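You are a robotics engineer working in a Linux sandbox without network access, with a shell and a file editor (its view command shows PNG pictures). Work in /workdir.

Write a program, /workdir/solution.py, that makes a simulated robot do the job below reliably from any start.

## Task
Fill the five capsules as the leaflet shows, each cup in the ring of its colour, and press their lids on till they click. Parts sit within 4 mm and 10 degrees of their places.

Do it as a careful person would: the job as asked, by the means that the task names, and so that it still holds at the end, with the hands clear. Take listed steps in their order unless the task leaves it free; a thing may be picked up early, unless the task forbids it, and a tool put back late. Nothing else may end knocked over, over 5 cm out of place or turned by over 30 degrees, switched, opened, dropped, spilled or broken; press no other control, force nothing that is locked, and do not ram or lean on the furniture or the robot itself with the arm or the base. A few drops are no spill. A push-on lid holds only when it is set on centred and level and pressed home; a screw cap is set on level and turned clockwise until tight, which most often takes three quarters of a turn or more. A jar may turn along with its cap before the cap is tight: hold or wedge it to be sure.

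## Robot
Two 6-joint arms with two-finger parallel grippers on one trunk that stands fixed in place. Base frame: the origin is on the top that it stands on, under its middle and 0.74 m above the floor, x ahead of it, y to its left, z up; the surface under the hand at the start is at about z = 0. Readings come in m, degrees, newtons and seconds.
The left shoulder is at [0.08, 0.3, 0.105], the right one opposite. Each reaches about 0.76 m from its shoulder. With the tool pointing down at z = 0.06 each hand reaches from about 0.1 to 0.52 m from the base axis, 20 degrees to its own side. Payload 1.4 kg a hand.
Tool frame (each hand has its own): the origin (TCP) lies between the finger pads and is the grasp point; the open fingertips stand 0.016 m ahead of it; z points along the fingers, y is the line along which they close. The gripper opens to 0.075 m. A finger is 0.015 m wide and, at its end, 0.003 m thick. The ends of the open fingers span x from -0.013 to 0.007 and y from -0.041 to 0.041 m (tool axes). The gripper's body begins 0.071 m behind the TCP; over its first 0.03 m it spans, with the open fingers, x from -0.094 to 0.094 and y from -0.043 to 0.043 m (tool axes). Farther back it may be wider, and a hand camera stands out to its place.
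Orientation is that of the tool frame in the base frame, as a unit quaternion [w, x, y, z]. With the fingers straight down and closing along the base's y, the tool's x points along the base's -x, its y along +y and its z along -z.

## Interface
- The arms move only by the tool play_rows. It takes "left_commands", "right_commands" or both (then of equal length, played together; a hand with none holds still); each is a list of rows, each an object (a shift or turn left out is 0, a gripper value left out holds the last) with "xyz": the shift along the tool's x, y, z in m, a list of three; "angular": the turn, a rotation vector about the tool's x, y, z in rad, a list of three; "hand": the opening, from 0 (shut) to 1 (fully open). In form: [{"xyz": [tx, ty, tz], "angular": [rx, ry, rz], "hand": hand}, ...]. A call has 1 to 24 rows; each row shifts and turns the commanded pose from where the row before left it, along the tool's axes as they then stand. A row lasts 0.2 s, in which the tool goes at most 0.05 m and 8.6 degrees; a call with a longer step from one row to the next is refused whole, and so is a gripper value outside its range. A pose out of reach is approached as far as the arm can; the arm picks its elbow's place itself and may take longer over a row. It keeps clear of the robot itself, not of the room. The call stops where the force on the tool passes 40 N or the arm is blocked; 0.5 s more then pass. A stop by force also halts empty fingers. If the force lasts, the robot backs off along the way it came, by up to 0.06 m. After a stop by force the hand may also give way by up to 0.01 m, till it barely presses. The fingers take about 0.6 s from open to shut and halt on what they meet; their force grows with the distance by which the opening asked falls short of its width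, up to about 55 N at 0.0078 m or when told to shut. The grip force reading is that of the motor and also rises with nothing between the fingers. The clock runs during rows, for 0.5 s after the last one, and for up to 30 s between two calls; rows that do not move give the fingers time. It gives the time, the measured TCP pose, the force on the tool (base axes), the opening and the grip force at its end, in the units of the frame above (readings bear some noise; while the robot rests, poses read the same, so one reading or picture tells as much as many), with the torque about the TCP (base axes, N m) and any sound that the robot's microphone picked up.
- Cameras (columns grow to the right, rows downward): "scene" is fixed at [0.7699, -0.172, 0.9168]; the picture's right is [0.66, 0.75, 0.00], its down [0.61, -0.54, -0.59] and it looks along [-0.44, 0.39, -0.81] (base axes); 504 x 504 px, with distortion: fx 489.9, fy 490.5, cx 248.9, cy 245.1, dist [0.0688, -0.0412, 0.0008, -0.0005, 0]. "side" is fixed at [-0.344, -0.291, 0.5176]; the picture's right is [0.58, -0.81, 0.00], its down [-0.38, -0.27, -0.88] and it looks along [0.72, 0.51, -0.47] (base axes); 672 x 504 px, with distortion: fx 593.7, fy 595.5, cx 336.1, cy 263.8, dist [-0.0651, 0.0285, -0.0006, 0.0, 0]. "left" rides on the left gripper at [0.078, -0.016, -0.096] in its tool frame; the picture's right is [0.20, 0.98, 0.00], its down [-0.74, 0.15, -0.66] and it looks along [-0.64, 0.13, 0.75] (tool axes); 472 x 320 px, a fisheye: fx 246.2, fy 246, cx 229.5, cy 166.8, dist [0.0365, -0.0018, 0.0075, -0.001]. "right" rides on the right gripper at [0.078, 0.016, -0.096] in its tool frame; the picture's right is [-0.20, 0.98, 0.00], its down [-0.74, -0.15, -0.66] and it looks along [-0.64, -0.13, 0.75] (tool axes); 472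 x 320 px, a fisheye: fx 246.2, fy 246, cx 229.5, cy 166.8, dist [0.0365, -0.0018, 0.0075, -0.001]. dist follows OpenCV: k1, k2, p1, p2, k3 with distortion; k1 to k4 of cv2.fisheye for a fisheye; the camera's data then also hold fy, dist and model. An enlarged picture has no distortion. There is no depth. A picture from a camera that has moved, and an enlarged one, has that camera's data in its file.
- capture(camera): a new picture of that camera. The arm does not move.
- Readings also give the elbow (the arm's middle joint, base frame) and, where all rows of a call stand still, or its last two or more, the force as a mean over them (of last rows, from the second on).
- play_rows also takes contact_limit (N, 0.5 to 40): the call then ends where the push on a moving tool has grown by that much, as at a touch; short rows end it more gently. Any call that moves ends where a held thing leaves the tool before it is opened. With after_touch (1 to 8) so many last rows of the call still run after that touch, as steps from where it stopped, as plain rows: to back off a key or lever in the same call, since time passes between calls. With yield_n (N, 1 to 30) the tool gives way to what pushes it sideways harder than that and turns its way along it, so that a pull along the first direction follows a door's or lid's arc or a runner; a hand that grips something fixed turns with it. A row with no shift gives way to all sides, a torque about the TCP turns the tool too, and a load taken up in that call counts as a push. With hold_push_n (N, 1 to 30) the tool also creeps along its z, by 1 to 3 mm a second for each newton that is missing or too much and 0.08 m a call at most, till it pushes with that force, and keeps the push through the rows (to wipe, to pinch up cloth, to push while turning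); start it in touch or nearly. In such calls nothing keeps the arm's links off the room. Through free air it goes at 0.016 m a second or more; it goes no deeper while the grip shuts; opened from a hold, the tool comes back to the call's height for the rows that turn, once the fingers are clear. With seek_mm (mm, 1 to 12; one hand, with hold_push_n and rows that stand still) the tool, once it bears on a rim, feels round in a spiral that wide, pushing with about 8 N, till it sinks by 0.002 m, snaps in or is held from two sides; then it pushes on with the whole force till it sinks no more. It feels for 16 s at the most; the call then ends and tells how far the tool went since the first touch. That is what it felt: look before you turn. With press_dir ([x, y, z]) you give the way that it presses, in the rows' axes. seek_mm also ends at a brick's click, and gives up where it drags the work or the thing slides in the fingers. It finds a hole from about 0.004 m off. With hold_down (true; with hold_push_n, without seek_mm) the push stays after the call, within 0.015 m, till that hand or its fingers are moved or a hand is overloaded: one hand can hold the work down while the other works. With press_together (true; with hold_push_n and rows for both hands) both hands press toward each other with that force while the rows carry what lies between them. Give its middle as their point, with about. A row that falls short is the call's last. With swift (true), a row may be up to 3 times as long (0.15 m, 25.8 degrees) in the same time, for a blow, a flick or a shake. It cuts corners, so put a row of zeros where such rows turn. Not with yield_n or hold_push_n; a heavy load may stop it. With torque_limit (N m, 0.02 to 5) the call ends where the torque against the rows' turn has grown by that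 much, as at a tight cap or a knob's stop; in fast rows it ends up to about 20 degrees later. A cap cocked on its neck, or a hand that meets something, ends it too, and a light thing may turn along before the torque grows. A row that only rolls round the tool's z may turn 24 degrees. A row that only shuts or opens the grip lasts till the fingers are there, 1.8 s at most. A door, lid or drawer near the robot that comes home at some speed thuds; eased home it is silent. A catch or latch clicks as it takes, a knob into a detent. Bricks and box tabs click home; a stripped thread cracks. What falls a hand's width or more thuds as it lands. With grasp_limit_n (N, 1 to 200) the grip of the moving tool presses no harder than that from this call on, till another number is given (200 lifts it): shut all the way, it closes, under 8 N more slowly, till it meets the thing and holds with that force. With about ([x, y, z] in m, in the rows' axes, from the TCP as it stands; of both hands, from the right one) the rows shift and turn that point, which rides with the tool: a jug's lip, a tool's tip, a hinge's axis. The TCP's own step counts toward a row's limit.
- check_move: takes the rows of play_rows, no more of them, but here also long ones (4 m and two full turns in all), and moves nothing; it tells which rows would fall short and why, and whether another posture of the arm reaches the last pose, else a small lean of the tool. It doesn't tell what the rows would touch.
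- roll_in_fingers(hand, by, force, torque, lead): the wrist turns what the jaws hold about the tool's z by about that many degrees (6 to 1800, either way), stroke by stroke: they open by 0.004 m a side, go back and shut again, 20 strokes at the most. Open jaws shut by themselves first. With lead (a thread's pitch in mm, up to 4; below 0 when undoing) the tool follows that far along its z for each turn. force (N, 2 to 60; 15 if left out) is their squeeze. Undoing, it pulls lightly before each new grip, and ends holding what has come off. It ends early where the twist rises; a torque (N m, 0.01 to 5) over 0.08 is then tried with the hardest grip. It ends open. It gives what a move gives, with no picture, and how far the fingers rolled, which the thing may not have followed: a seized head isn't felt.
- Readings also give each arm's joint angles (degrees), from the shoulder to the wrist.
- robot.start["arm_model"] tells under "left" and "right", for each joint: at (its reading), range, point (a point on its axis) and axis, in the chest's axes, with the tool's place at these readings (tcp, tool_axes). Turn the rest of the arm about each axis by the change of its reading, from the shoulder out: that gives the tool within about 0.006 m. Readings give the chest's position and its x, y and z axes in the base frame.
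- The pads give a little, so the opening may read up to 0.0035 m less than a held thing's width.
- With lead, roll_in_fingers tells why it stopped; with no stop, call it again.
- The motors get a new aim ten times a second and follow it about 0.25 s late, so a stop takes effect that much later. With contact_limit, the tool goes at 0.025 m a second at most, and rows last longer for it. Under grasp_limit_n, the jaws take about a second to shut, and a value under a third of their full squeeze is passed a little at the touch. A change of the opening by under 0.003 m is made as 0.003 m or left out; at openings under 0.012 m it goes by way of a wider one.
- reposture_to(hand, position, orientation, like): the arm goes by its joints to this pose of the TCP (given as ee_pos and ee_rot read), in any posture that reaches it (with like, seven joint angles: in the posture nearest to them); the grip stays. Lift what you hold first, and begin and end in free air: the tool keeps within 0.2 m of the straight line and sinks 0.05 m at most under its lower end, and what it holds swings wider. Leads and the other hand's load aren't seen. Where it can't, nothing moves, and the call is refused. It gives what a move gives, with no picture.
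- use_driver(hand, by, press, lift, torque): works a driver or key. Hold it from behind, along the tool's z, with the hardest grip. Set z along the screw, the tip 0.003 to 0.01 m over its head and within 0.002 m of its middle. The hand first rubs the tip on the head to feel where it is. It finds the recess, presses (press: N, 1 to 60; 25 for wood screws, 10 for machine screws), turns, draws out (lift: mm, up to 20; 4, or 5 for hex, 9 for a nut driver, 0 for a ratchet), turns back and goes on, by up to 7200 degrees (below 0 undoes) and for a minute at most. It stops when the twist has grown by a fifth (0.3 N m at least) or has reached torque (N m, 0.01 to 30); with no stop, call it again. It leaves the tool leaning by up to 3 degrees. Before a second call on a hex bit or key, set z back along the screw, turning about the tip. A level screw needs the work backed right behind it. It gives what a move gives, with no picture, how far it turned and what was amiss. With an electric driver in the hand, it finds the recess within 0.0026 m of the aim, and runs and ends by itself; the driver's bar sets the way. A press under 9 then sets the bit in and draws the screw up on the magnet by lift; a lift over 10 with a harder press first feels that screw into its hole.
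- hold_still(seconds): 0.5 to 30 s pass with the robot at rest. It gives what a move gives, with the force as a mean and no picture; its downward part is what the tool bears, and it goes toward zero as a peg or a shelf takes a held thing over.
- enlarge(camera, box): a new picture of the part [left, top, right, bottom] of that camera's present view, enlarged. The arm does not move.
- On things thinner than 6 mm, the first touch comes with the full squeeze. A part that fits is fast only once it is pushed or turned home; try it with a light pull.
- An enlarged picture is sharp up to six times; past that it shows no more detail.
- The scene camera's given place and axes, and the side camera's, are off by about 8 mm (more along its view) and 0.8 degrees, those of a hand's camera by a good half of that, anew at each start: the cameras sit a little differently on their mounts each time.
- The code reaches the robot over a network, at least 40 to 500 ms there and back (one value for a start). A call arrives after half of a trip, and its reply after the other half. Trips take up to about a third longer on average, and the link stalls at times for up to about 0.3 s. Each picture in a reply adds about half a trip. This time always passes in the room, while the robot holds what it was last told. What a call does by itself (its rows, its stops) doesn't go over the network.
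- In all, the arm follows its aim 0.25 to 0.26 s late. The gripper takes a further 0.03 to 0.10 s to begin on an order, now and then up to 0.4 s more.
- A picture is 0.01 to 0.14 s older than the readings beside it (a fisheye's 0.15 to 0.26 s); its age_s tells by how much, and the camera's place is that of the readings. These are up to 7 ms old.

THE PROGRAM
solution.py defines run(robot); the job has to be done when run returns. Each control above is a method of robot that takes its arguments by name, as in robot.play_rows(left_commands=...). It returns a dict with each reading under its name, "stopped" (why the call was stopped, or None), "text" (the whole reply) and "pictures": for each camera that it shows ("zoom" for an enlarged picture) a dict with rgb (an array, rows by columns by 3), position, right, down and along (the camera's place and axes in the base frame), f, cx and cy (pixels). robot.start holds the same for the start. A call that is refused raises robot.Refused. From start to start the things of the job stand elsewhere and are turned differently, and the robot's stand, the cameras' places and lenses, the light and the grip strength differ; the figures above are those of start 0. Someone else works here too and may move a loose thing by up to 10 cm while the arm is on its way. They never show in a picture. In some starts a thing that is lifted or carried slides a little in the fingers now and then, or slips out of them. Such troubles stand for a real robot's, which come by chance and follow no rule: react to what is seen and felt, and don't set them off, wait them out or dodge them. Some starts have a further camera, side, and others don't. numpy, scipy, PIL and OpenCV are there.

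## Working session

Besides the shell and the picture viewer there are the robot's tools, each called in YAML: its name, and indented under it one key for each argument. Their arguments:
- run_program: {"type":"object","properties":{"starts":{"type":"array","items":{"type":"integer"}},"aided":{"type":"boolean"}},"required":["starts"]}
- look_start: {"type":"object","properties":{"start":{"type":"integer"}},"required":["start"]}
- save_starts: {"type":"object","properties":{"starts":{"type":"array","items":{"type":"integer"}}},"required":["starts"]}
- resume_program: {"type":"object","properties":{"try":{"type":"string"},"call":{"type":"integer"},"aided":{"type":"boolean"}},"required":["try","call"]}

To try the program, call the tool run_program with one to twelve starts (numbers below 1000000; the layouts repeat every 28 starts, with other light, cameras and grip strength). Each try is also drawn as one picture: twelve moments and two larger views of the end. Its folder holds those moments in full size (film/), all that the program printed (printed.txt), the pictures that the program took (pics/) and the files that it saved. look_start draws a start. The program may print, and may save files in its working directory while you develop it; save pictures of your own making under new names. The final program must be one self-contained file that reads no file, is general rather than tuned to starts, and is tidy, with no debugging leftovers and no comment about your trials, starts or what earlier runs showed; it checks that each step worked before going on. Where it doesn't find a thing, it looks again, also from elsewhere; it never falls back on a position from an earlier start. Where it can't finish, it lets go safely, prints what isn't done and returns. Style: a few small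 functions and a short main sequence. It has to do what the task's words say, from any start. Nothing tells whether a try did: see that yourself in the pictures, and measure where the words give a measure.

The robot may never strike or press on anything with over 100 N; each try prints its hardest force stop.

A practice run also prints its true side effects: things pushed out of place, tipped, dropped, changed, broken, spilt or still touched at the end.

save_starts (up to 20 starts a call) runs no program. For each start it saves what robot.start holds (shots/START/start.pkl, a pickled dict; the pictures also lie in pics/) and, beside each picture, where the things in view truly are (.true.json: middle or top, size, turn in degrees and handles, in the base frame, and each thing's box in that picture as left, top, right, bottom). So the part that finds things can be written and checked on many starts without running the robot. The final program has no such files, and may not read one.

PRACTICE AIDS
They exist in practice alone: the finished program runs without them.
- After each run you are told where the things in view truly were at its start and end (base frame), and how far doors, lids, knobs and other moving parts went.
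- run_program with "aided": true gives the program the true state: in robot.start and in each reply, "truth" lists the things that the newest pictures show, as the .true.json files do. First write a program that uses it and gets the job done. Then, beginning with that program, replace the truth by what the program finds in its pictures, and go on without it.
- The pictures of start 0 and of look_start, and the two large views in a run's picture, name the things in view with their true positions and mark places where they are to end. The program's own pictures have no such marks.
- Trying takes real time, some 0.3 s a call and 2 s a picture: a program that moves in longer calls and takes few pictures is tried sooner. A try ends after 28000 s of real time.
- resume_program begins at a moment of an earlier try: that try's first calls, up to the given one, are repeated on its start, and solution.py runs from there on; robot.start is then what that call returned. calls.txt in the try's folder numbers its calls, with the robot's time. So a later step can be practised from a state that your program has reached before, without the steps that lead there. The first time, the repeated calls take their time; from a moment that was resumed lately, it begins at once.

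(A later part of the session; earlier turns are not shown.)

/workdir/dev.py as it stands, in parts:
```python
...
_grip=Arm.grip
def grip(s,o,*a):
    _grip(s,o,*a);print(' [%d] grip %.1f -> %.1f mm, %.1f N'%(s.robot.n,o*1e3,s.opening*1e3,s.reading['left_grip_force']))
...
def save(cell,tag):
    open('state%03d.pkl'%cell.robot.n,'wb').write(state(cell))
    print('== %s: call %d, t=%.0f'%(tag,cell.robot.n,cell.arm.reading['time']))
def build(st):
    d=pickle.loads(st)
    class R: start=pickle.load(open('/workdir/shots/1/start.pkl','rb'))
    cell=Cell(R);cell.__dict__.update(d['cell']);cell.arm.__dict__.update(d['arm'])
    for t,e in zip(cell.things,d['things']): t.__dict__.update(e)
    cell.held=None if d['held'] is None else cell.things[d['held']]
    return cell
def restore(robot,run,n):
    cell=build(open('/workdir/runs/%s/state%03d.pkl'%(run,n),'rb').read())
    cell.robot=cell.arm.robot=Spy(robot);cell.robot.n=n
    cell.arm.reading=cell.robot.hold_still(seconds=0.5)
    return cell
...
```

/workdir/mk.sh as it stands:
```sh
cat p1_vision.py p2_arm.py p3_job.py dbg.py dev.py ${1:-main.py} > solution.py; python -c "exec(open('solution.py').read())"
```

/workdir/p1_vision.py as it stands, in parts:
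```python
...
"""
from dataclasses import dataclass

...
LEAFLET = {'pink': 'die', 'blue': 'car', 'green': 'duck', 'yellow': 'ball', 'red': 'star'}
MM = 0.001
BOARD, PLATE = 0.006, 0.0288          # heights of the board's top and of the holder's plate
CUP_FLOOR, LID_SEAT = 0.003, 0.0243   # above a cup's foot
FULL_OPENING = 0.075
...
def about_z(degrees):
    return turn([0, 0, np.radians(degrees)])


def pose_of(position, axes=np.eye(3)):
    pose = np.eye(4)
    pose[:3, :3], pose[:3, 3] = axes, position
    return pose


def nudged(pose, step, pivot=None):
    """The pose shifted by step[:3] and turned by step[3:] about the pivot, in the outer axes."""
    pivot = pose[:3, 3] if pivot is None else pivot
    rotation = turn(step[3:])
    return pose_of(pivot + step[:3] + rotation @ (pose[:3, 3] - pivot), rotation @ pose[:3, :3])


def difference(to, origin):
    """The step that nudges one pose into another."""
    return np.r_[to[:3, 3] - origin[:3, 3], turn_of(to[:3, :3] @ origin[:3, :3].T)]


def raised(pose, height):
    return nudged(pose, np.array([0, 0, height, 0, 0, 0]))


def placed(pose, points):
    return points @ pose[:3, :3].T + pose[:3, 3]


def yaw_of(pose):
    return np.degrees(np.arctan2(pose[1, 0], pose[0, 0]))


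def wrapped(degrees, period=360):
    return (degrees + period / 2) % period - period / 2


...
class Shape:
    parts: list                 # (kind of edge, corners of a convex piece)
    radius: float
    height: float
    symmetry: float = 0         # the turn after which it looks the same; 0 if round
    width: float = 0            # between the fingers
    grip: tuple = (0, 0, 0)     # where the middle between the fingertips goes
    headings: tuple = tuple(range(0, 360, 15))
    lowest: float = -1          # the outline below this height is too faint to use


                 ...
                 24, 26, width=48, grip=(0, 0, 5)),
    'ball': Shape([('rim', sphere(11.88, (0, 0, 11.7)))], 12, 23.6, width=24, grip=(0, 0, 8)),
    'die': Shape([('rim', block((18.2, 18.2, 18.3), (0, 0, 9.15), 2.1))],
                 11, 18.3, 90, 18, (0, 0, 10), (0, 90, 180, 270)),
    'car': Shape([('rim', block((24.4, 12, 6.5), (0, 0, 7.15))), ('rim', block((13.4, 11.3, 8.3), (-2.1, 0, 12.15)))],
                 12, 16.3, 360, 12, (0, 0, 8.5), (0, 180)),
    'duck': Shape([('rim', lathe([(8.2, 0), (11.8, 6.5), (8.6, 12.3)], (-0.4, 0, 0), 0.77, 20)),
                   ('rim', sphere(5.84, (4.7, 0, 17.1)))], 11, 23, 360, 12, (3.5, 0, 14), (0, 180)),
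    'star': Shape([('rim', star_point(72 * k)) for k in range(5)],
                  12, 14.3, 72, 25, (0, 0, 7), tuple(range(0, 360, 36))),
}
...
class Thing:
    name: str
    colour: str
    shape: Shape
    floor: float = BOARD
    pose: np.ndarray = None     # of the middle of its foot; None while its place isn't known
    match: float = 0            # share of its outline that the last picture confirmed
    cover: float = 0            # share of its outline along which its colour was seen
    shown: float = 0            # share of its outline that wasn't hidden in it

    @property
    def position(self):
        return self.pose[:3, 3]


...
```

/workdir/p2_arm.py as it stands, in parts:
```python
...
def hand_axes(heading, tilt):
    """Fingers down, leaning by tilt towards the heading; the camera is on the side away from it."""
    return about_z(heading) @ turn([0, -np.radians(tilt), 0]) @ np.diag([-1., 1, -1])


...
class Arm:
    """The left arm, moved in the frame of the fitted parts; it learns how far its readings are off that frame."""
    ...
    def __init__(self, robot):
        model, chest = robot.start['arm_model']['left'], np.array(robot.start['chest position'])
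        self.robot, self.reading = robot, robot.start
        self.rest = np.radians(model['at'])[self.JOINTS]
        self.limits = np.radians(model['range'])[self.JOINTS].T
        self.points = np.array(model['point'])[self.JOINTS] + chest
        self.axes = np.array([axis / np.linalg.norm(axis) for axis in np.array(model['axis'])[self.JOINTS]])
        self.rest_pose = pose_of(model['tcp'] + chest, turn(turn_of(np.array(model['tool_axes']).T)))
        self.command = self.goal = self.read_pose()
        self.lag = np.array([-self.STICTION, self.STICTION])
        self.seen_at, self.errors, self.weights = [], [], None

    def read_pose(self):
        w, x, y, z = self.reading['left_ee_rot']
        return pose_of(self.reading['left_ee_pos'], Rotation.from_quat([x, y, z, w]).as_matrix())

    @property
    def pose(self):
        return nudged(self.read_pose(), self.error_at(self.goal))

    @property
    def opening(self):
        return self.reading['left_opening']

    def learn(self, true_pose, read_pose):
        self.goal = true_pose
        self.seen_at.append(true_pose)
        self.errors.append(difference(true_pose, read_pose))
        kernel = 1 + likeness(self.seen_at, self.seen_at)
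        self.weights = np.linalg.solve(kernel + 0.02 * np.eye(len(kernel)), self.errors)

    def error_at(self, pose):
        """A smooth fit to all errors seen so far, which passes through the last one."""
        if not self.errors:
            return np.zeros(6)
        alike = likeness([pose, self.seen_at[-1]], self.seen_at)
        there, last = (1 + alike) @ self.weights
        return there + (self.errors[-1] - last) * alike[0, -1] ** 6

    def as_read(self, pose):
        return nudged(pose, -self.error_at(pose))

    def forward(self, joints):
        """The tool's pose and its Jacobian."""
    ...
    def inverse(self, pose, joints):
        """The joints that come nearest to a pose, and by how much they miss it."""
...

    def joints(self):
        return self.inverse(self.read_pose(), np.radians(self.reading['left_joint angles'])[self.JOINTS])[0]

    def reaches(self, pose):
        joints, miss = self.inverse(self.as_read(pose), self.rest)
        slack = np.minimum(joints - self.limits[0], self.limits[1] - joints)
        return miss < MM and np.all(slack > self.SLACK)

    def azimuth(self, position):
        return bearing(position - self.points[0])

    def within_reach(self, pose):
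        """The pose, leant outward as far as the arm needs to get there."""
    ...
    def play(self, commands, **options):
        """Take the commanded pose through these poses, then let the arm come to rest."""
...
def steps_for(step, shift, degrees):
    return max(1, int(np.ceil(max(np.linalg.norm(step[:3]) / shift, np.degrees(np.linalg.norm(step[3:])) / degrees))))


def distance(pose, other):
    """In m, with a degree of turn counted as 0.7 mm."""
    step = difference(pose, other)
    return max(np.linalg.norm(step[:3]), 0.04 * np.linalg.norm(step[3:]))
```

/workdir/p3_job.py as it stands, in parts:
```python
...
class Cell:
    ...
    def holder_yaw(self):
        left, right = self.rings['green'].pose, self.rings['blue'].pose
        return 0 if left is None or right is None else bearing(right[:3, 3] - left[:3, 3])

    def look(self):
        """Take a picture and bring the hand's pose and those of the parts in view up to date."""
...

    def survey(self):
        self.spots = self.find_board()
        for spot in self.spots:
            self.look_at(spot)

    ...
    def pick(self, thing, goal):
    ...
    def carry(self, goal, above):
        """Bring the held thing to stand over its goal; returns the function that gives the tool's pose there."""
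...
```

resume_program:
  try: "009_start1"
  call: 209

```text
start 1: the program ran to its end; ended at 371 s after 38 calls; force stops 0; side effects: none; picture: runs/013_start1/film.png
truly, at the start (base frame, m): capsule holder middle [0.368, 0.141, 0.024], turned -135.0 degrees; green capsule cup middle [0.54, 0.367, 0.021], turned -135.0 degrees; toy duck middle [0.549, 0.269, 0.017], turned -135.0 degrees; pink capsule cup middle [0.637, 0.357, 0.021], turned -135.0 degrees; toy die middle [0.284, 0.004, 0.015], turned -135.0 degrees; blue capsule cup middle [0.583, 0.411, 0.021], turned -135.0 degrees; toy car middle [0.506, 0.226, 0.014], turned -135.0 degrees; red capsule cup middle [0.452, 0.279, 0.021], turned -135.0 degrees; star eraser middle [0.241, -0.041, 0.014], turned -135.0 degrees; yellow capsule cup middle [0.496, 0.323, 0.021], turned -135.0 degrees; bouncy ball middle [0.593, 0.313, 0.017], turned -135.0 degrees; clear capsule lid middle [0.152, -0.128, 0.019], turned -135.0 degrees; clear capsule lid middle [0.23, 0.057, 0.019], turned -135.0 degrees; clear capsule lid middle [0.186, 0.013, 0.019], turned -135.0 degrees; clear capsule lid middle [0.142, -0.03, 0.019], turned -135.0 degrees; clear capsule lid middle [0.098, -0.074, 0.019], turned -135.0 degrees
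truly, at the end (base frame, m): capsule holder middle [0.368, 0.141, 0.024], turned -135.0 degrees; green capsule cup middle [0.438, 0.166, 0.043], turned -155.0 degrees; toy duck middle [0.549, 0.269, 0.017], turned -135.0 degrees; pink capsule cup middle [0.389, 0.119, 0.043], turned -150.0 degrees; toy die middle [0.284, 0.004, 0.015], turned -135.0 degrees; blue capsule cup middle [0.342, 0.07, 0.043], turned 179.0 degrees; toy car middle [0.506, 0.226, 0.014], turned -135.0 degrees; red capsule cup middle [0.368, 0.187, 0.044], turned -154.0 degrees; star eraser middle [0.241, -0.041, 0.014], turned -135.0 degrees; yellow capsule cup middle [0.323, 0.14, 0.043], turned -167.0 degrees; bouncy ball middle [0.593, 0.313, 0.017], turned -135.0 degrees; clear capsule lid middle [0.152, -0.128, 0.019], turned -135.0 degrees; clear capsule lid middle [0.23, 0.057, 0.019], turned -135.0 degrees; clear capsule lid middle [0.186, 0.013, 0.019], turned -135.0 degrees; clear capsule lid middle [0.142, -0.03, 0.019], turned -135.0 degrees; clear capsule lid middle [0.098, -0.074, 0.019], turned -135.0 degrees
 [211] look 0.3s miss [ 0.4  0.1 -0.1 -0.3 -0.2  0.1] jump [ 0.5 -0.2  0.   0.2  0.3 -0. ]  +red cup 
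1 [0.16, 0.09, 0.62, 0.09, 0.35, 0.75] [0. 0. 0. 0. 0. 0.] [-0.0, 0.0, -0.0, 0.0, 0.0, -0.0]
2 [0.93, 0.62, 1.27, 0.7, 1.28, 1.41] [ 0.   0.1 -0.7 -0.1 -0.   0. ] [-0.05, -0.04, 0.2, -0.21, -0.08, -0.03]
3 [0.98, 0.94, 1.22, 1.44, 1.88, 2.03] [-0.3  0.2 -1.5  0.   0.1  0. ] [-0.01, -0.0, 0.35, -0.27, -0.02, 0.03]
4 [1.27, 1.1, 1.47, 2.3, 2.52, 2.58] [ 0.1 -0.2 -1.9 -0.1  0.   0.1] [-0.05, 0.01, 0.4, -0.47, -0.13, 0.06]
3 [0.94, 0.99, 1.38, 1.49, 1.93, 2.14] [-0.8 -0.4 -1.5  0.4  0.1 -0.1] [0.29, 0.13, 0.19, -0.08, 0.35, 0.13]
2 [0.91, 0.46, 0.98, 0.71, 1.38, 1.12] [-1.2 -0.5 -1.1  0.5  0.1 -0.2] [0.35, 0.11, 0.12, 0.07, 0.4, 0.08]
1 [0.19, 0.44, 0.42, 0.32, 0.48, 0.66] [-1.1 -0.4 -0.7  0.5  0.1 -0.2] [0.34, 0.16, -0.04, 0.24, 0.43, 0.05]
0 [0.11, -0.09, 0.4, -0.18, -0.01, 0.14] [-1.1 -0.7  0.   0.5  0.1 -0.3] [0.38, 0.18, -0.23, 0.4, 0.42, 0.03]
-1 [-0.18, -0.13, -0.27, -0.69, -0.62, -0.5] [-1.2 -0.6  0.2  0.5  0.1 -0.3] [0.38, 0.18, -0.27, 0.46, 0.43, 0.01]
0 [0.16, 0.27, -0.42, 0.24, -0.12, 0.06] [-0.1 -0.3  0.   0.   0.1 -0.1] [0.05, 0.07, -0.1, 0.08, -0.02, -0.06]
1 [0.21, 0.19, 0.85, 0.21, 0.7, 0.67] [ 0.2  0.1 -0.2 -0.   0.   0. ] [-0.05, 0.04, -0.01, -0.03, -0.05, -0.04]
0 [-0.11, 0.06, 0.3, -0.33, 0.12, 0.24] [-1.1 -0.4 -0.2  0.5  0.1 -0.2] [0.34, 0.1, -0.09, 0.29, 0.42, 0.03]
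1 [0.21, 0.09, 0.74, 0.24, 0.51, 0.69] [ 0.3 -0.1 -0.1 -0.  -0.  -0. ] [-0.02, 0.05, -0.05, -0.02, -0.04, -0.04]
5 [1.49, 1.46, 1.96, 2.81, 3.0, 3.3] [ 0.4 -0.  -2.2 -0.2 -0.   0.1] [-0.11, 0.03, 0.45, -0.57, -0.14, 0.03]
-3 [-0.66, -1.12, -0.25, -2.18, -1.62, -1.54] [-1.3 -0.9  1.3  0.6  0.2 -0.4] [0.45, 0.28, -0.68, 0.87, 0.48, -0.04]
5 [1.55, 1.48, 1.88, 2.69, 2.81, 3.14] [ 0.3 -0.2 -2.4 -0.1  0.   0.1] [-0.06, 0.1, 0.41, -0.53, -0.11, 0.07]
-3 [-1.2, -0.96, -0.61, -2.19, -2.12, -1.66] [-1.4 -0.7  1.3  0.6  0.2 -0.4] [0.42, 0.24, -0.63, 0.85, 0.47, -0.11]
```

```bash
cd /workdir; python - <<'EOF'
s=open('p2_arm.py').read()
a=s.index('    def read_pose');b=s.index('    @property\n    def opening')
s=s[:a]+'''    def read_pose(self):
        w, x, y, z = self.reading['left_ee_rot']
        return pose_of(self.reading['left_ee_pos'], Rotation.from_quat([x, y, z, w]).as_matrix())

    def motors(self):
        return self.inverse(self.read_pose(), np.radians(self.reading['left_joint angles'])[self.JOINTS])[0]

    def joints(self):
        return self.motors() + self.slop

    def with_slop(self, read_pose):
        return nudged(read_pose, self.forward(self.motors())[1] @ self.slop)

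    @property
    def pose(self):
        return nudged(self.with_slop(self.read_pose()), self.error_at(self.goal))

'''+s[b:]
a=s.index('    def joints(self):\n        return self.inverse');b=s.index('    def reaches')
s=s[:a]+s[b:]
s=s.replace("""        self.seen_at, self.errors""","""        self.backlash, self.slop = np.zeros(6), np.zeros(6)   # the gears' play, and where in it each joint stands
        self.seen_at, self.errors""")
s=s.replace("self.errors.append(difference(true_pose, read_pose))","self.errors.append(difference(true_pose, self.with_slop(read_pose)))")
a=s.index('    def go(');b=s.index('    def grip(')
s=s[:a]+'''    def follow(self, path, free=True):
        """Go through these joint angles, commanding each joint ahead by as much as it trails."""
        start, motors = self.joints(), self.motors()
        ahead, way, commands = self.inverse(self.command, start)[0] - start, np.zeros(6), []
        for joints, after in zip([start] + path, path):
            way = np.where(np.abs(after - joints) > np.radians(0.02), np.sign(after - joints), way)
            wanted = np.where(way > 0, self.lag[1], self.lag[0]) + way * self.backlash / 2
            if not commands:
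                commands.append(joints + np.where(way * (0.7 * wanted - ahead) > 0, 0.7 * wanted, ahead))
            ahead = np.where(way == 0, ahead, wanted)
            commands.append(after + ahead)
        self.play([self.forward(np.clip(joints, *self.limits))[0] for joints in commands])
        linked = start if len(path) == 1 else path[-1] - way * np.minimum(np.abs(path[-1] - path[-3:][0]), 0.02)
        self.slop = np.clip(linked - self.motors(), -self.backlash / 2, self.backlash / 2)
        if free:
            short = path[-1] + way * self.backlash / 2 - self.motors()
            self.lag += 0.6 * short * [way < 0, way > 0]
            self.lag = np.clip(self.lag, np.outer([-2, 0], self.STICTION), np.outer([0, 2], self.STICTION))

    def go(self, *goals, pace=0.03, free=True):
        """Move along straight lines; free is false if the hand may meet something."""
        path, here = [self.joints()], self.with_slop(self.read_pose())
        for goal in goals:
            step = difference(self.as_read(goal), here)
            count = steps_for(step, pace, 6)
            for share in [*np.arange(1, count) / count, *([1 - 0.3 / count] if goal is goals[-1] else []), 1]:
                path.append(self.inverse(nudged(here, step * share), path[-1])[0])
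            here = nudged(here, step)
        self.goal = goals[-1]
        self.follow(path[1:], free)

    def trim(self, goal, free=True):
        """A small move; joints that would add more scatter than they mend are left where they stick."""
        joints, miss = self.joints(), weighed(goal, difference(goal, self.pose))
        jacobian, options = weighed(goal, self.forward(joints)[1]), []
        for used in itertools.product((0, 1), repeat=6):
            step = np.linalg.lstsq(jacobian * used, miss, rcond=1e-6)[0]
            scatter = np.sum((jacobian * self.SCATTER * used) ** 2)
            options.append((np.sum((jacobian @ step - miss) ** 2) + scatter, step))
        self.goal = goal
        step = min(options, key=lambda option: option[0])[1]
        count = steps_for(miss * (1, 1, 1, 0, 0, 0), 0.003, 1)
        if step.any():
            self.follow([joints + step * (k + 1) / count for k in range(count)], free)

    def settle(self, goal, tolerance):
        """Go to a pose near by, and trim till the readings say that the arm is there."""
        if distance(goal, self.pose) > 5 * MM:
            self.go(goal, pace=0.01)
        for _ in range(4):
            if distance(goal, self.pose) > tolerance:
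                self.trim(goal)

'''+s[b:]
s=s.replace("start, motors = self.joints(), self.motors()","start = self.joints()")
s=s.replace("""    SLACK =""","""    SCATTER = np.radians([0.13, 0.13, 0.25, 0.08, 0.08, 0.1])  # with which it comes to rest
    SLACK =""")
a=s.index('def distance(')
s=s[:a]+'''def weighed(tool, step):
    """A step of the tool as a shift at the fingertips, its height and its turn counting less."""
    shift = step[:3] + np.cross(step[3:], 0.02 * tool[:3, 2], axis=0)
    return np.diag([1, 1, 0.6, 0.03, 0.03, 0.02]) @ np.concatenate([shift, step[3:]])


def distance(tool, other):
    return np.linalg.norm(weighed(tool, difference(tool, other)))
'''
open('p2_arm.py','w').write(s)
s=open('p1_vision.py').read()
s=s.replace("from dataclasses","import itertools\nfrom dataclasses").replace("CUP_FLOOR, LID_SEAT = 0.003,","CUP_FLOOR, LID_SEAT = 0.0024,")
s=s.replace("""    lowest: float = -1 ""","""    drop: float = 0             # height from which it is let go, as the fingers don't fit deeper into a cup
    lowest: float = -1 """)
s=s.replace("width=24, grip=(0, 0, 8))","width=24, grip=(0, 0, 8.5), drop=15)")
s=s.replace("11, 18.3, 90, 18, (0, 0, 10), (0, 90, 180, 270))","11, 18.3, 90, 18, (0, 0, 12), (0, 90, 180, 270), 6)")
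s=s.replace("12, 16.3, 360, 12, (0, 0, 8.5), (0, 180))","12, 16.3, 360, 15, (0, 0, 10), (0, 180), 5)")
s=s.replace("(3.5, 0, 14), (0, 180))","(3.5, 0, 14), (0, 180), 5)")
s=s.replace("(0, 0, 7), tuple(range(0, 360, 36)))","(0, 0, 8.5), tuple(range(0, 360, 36)), 17)")
open('p1_vision.py','w').write(s)
s=open('p3_job.py').read()
s=s.replace("""    def survey(self):""","""    def measure_backlash(self):
        \"\"\"Come to one pose from both sides and see how the hand's true place differs.\"\"\"
        arm = self.arm
        joints, loose = arm.joints(), [0, 3, 4, 5]
        for side in (1, -1):
            arm.follow([joints + np.radians(side * offset) for offset in (1, 2, 2, 1, 0.4, 0)])
            self.look()
        scale = np.array([1, 1, 1, 0.3, 0.3, 0.3])
        jacobian, gap = arm.forward(joints)[1] * scale[:, None], (arm.errors[-2] - arm.errors[-1]) * scale
        arm.backlash[loose] = np.clip(np.linalg.lstsq(jacobian[:, loose], gap)[0], 0, np.radians(0.8))

    def survey(self):""")
open('p3_job.py','w').write(s)
s=open('dev.py').read()
s=s.replace("for t,e in zip(cell.things,d['things']): t.__dict__.update(e)","for t,e in zip(cell.things,d['things']): t.__dict__.update(e)")
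s+='''
_trim=Arm.trim
def trim(s,goal,*a,**k):
    b=difference(goal,s.pose)*U;_trim(s,goal,*a,**k)
    if VERBOSE: print('      trim',b[:3],'->',difference(goal,s.pose)*U)
Arm.trim=trim
VERBOSE=False
'''
open('dev.py','w').write(s)
EOF
cat > main.py <<'EOF'
VERBOSE=True
def set_toy(cell,colour):
    toy,cup=cell.toys[colour],cell.cups[colour]
    def goal():
        yaw=yaw_of(toy.pose)
        if toy.shape.symmetry: yaw+=wrapped(cell.holder_yaw()-yaw,toy.shape.symmetry)
        return pose_of(cup.position+(0,0,CUP_FLOOR),about_z(yaw))
    cell.pick(toy,goal())
    tool=cell.carry(goal,0.028)
    save(cell,'above '+colour)
    cell.arm.settle(tool(toy.shape.drop*MM),0.8*MM);cell.look()
    tip=placed(cell.arm.pose,np.array([.0008,0,.016]))
    print('   toy above floor',(toy.position-goal()[:3,3])*1e3,'tip below mouth %.1f'%((cup.position[2]+.029-tip[2])*1e3),'F',cell.arm.reading['left_contact_force'])
    cell.arm.grip(cell.arm.opening+0.0035);cell.held=None;cell.things.remove(toy);cell.look()
    cell.arm.go(raised(cell.arm.pose,0.035),pace=0.012)
    cell.arm.grip(0.06)
    az=cell.arm.azimuth(cup.position)
    cell.arm.go(cell.arm.within_reach(pose_of(cup.position+about_z(az)@[0.04,0,0.09],hand_axes(az,0))))
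    cell.look();cell.things.append(toy);toy.pose=goal()
    cell.things.sort(key=order.index)
def run(robot):
    global order
    cell=restore(robot,'009_start1',209);order=list(cell.things)
    cell.arm.go(pose_of([.39,.15,.115],hand_axes(-25,15)));cell.look();cell.measure_backlash();print(np.degrees(cell.arm.backlash).round(2).tolist())
    for c in LEAFLET:
        set_toy(cell,c);save(cell,c+' toy')
EOF
sh mk.sh
```

```text
(no output)
```

resume_program:
  try: "009_start1"
  call: 209

```text
start 1: the program ran to its end; ended at 820 s after 234 calls; force stops 0; side effects: none; picture: runs/014_start1/film.png
truly, at the start (base frame, m): capsule holder middle [0.368, 0.141, 0.024], turned -135.0 degrees; green capsule cup middle [0.54, 0.367, 0.021], turned -135.0 degrees; toy duck middle [0.549, 0.269, 0.017], turned -135.0 degrees; pink capsule cup middle [0.637, 0.357, 0.021], turned -135.0 degrees; toy die middle [0.284, 0.004, 0.015], turned -135.0 degrees; blue capsule cup middle [0.583, 0.411, 0.021], turned -135.0 degrees; toy car middle [0.506, 0.226, 0.014], turned -135.0 degrees; red capsule cup middle [0.452, 0.279, 0.021], turned -135.0 degrees; star eraser middle [0.241, -0.041, 0.014], turned -135.0 degrees; yellow capsule cup middle [0.496, 0.323, 0.021], turned -135.0 degrees; bouncy ball middle [0.593, 0.313, 0.017], turned -135.0 degrees; clear capsule lid middle [0.152, -0.128, 0.019], turned -135.0 degrees; clear capsule lid middle [0.23, 0.057, 0.019], turned -135.0 degrees; clear capsule lid middle [0.186, 0.013, 0.019], turned -135.0 degrees; clear capsule lid middle [0.142, -0.03, 0.019], turned -135.0 degrees; clear capsule lid middle [0.098, -0.074, 0.019], turned -135.0 degrees
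truly, at the end (base frame, m): capsule holder middle [0.368, 0.141, 0.024], turned -135.0 degrees; green capsule cup middle [0.441, 0.169, 0.045], turned -166.0 degrees; toy duck middle [0.436, 0.164, 0.044], turned -141.0 degrees; pink capsule cup middle [0.389, 0.119, 0.043], turned -150.0 degrees; toy die middle [0.39, 0.119, 0.04], turned -135.0 degrees; blue capsule cup middle [0.342, 0.07, 0.043], turned 179.0 degrees; toy car middle [0.259, 0.078, 0.013], turned -40.0 degrees; red capsule cup middle [0.369, 0.187, 0.044], turned -155.0 degrees; star eraser middle [0.372, 0.183, 0.039], turned -134.0 degrees; yellow capsule cup middle [0.323, 0.14, 0.043], turned -167.0 degrees; bouncy ball middle [0.324, 0.139, 0.042], turned -171.0 degrees; clear capsule lid middle [0.152, -0.128, 0.019], turned -135.0 degrees; clear capsule lid middle [0.229, 0.056, 0.019], turned -136.0 degrees; clear capsule lid middle [0.186, 0.013, 0.019], turned -135.0 degrees; clear capsule lid middle [0.142, -0.03, 0.019], turned -135.0 degrees; clear capsule lid middle [0.098, -0.074, 0.019], turned -135.0 degrees
 jump [ 0.1  0.9 -0.6  0.2 -0.2  0. ]   
      trim [ 0.2 -1.8  1.1] -> [ 0.1 -0.1  0.3  0.6  0.6 -0.1]
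 [412] look 0.2s miss [ 0.3  0.2 -0.1  0.7  0.6 -0.1] jump [-0.2 -0.3  0.4 -0.1 -0.   0. ]   
 [413] grip 0.0 -> 23.6 mm, 15.4 N
 [414] look 0.2s miss [ 0.8 -0.4  0.3 -0.1  0.   0. ] jump [ 0.2 -0.  -0.1  0.1  0.1  0. ]   
 [416] look 1.3s miss [ 4.3 -3.2  4.1 -0.1 -0.2 -1.1] jump [-2.6  2.7 -2.3 -0.1 -0.3  1.1] hold [ 5.2 -1.2 24.7  0.1  0. ] m0.98 +car duck?0.21
      trim [-0.2  0.2  2. ] -> [-0.6 -0.4  2.   0.1 -0.3 -0.7]
      trim [-0.6 -0.4  2. ] -> [ 0.1 -1.2  2.1 -0.  -0.3  0.3]
      trim [ 0.1 -1.2  2.1] -> [ 0.3 -0.9  1.3  0.4 -0.2  0.8]
      trim [ 0.3 -0.9  1.3] -> [ 0.6 -0.6 -0.7  0.6 -0.1  0.3]
 [422] look 0.3s miss [ 0.7  0.1 -1.1  0.3 -0.4  0.9] jump [-0.1 -0.6  0.4  0.2  0.3 -0.6] hold [ 5.2 -1.1 24.7  0.4  0.7] m0.98  car?0.22 duck?0.17
      trim [ 1.4 -1.  -1. ] -> [-2.   0.4 -0.1  0.8 -0.1  0.1]
      trim [-2.   0.4 -0.1] -> [ 1.1 -1.3  2.5  0.3 -1.1  0.5]
      trim [ 1.1 -1.3  2.5] -> [ 2.6 -1.4  2.4  0.4 -1.4 -0.4]
      trim [ 2.6 -1.4  2.4] -> [-0.6 -0.3  0.7  0.7 -0.4 -0.2]
 [427] look 0.4s miss [-1.6 -1.1  0.2  0.5 -0.2 -0.3] jump [ 1.   0.8  0.5  0.2 -0.3  0.1] hold [ 5.2 -1.1 24.7  0.2  0.7] m0.93  duck?0.20
      trim [-1.4 -1.   0.2] -> [-0.6 -0.5 -1.9  0.9  0.1  0.4]
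      trim [-0.6 -0.5 -1.9] -> [-0.1 -0.4  1.5  0.8 -0.6  0.1]
      trim [-0.1 -0.4  1.5] -> [ 1.7 -0.7  0.5  0.9 -0.8  0.1]
      trim [ 1.7 -0.7  0.5] -> [-1.1  0.5 -1.5  1.3  0.1  0.4]
 [432] look 0.4s miss [-0.9  0.4 -1.9  1.4  0.2  0.6] jump [-0.2  0.2  0.5 -0.1 -0.1 -0.2] hold [ 5.2 -1.1 24.7 -0.1  1.5] m0.95  duck?0.18
      trim [-1.   0.4 -1.9] -> [-0.2 -0.5  0.3  1.1 -0.2 -0.1]
 [434] look 0.4s miss [ 0.1 -0.8  0.4  1.  -0.1  0. ] jump [-0.4  0.3 -0.1  0.1 -0.1 -0.1] hold [ 5.3 -1.1 24.7  0.1  1.1] m0.95  duck?0.04 ball?0.41
== above red: call 434, t=806
      trim [-2.2 -2.1  0. ] -> [ 0.6 -0.3  0.   0.4 -0.3  0.1]
 [437] look 0.4s miss [ 0.6  0.5 -0.2  0.6 -0.4  0.1] jump [ 0.  -0.9  0.2 -0.2  0.1 -0. ] hold [ 5.2 -1.1 24.6  0.6  0.7] m0.68  green cup?0.41 duck?0.09
   toy above floor [ 1.  -2.1 17.7] tip below mouth -0.3 F [1.1, 0.5, 0.6]
 [438] grip 27.1 -> 27.5 mm, 0.1 N
 [439] look 0.3s miss [ 2.5 -0.9  0.6 -0.1  0.1  0.1] jump [-0.8  0.5 -0.1 -0.  -0.1  0.1]   red cup?0.38 duck?0.19
 [441] grip 60.0 -> 60.5 mm, 0.1 N
 [443] look 0.3s miss [-0.4  0.3 -2.6 -0.3  1.2  0.4] jump [-2.4  0.   1.3  0.6 -0.6 -0.5]   
== red toy: call 443, t=820
```

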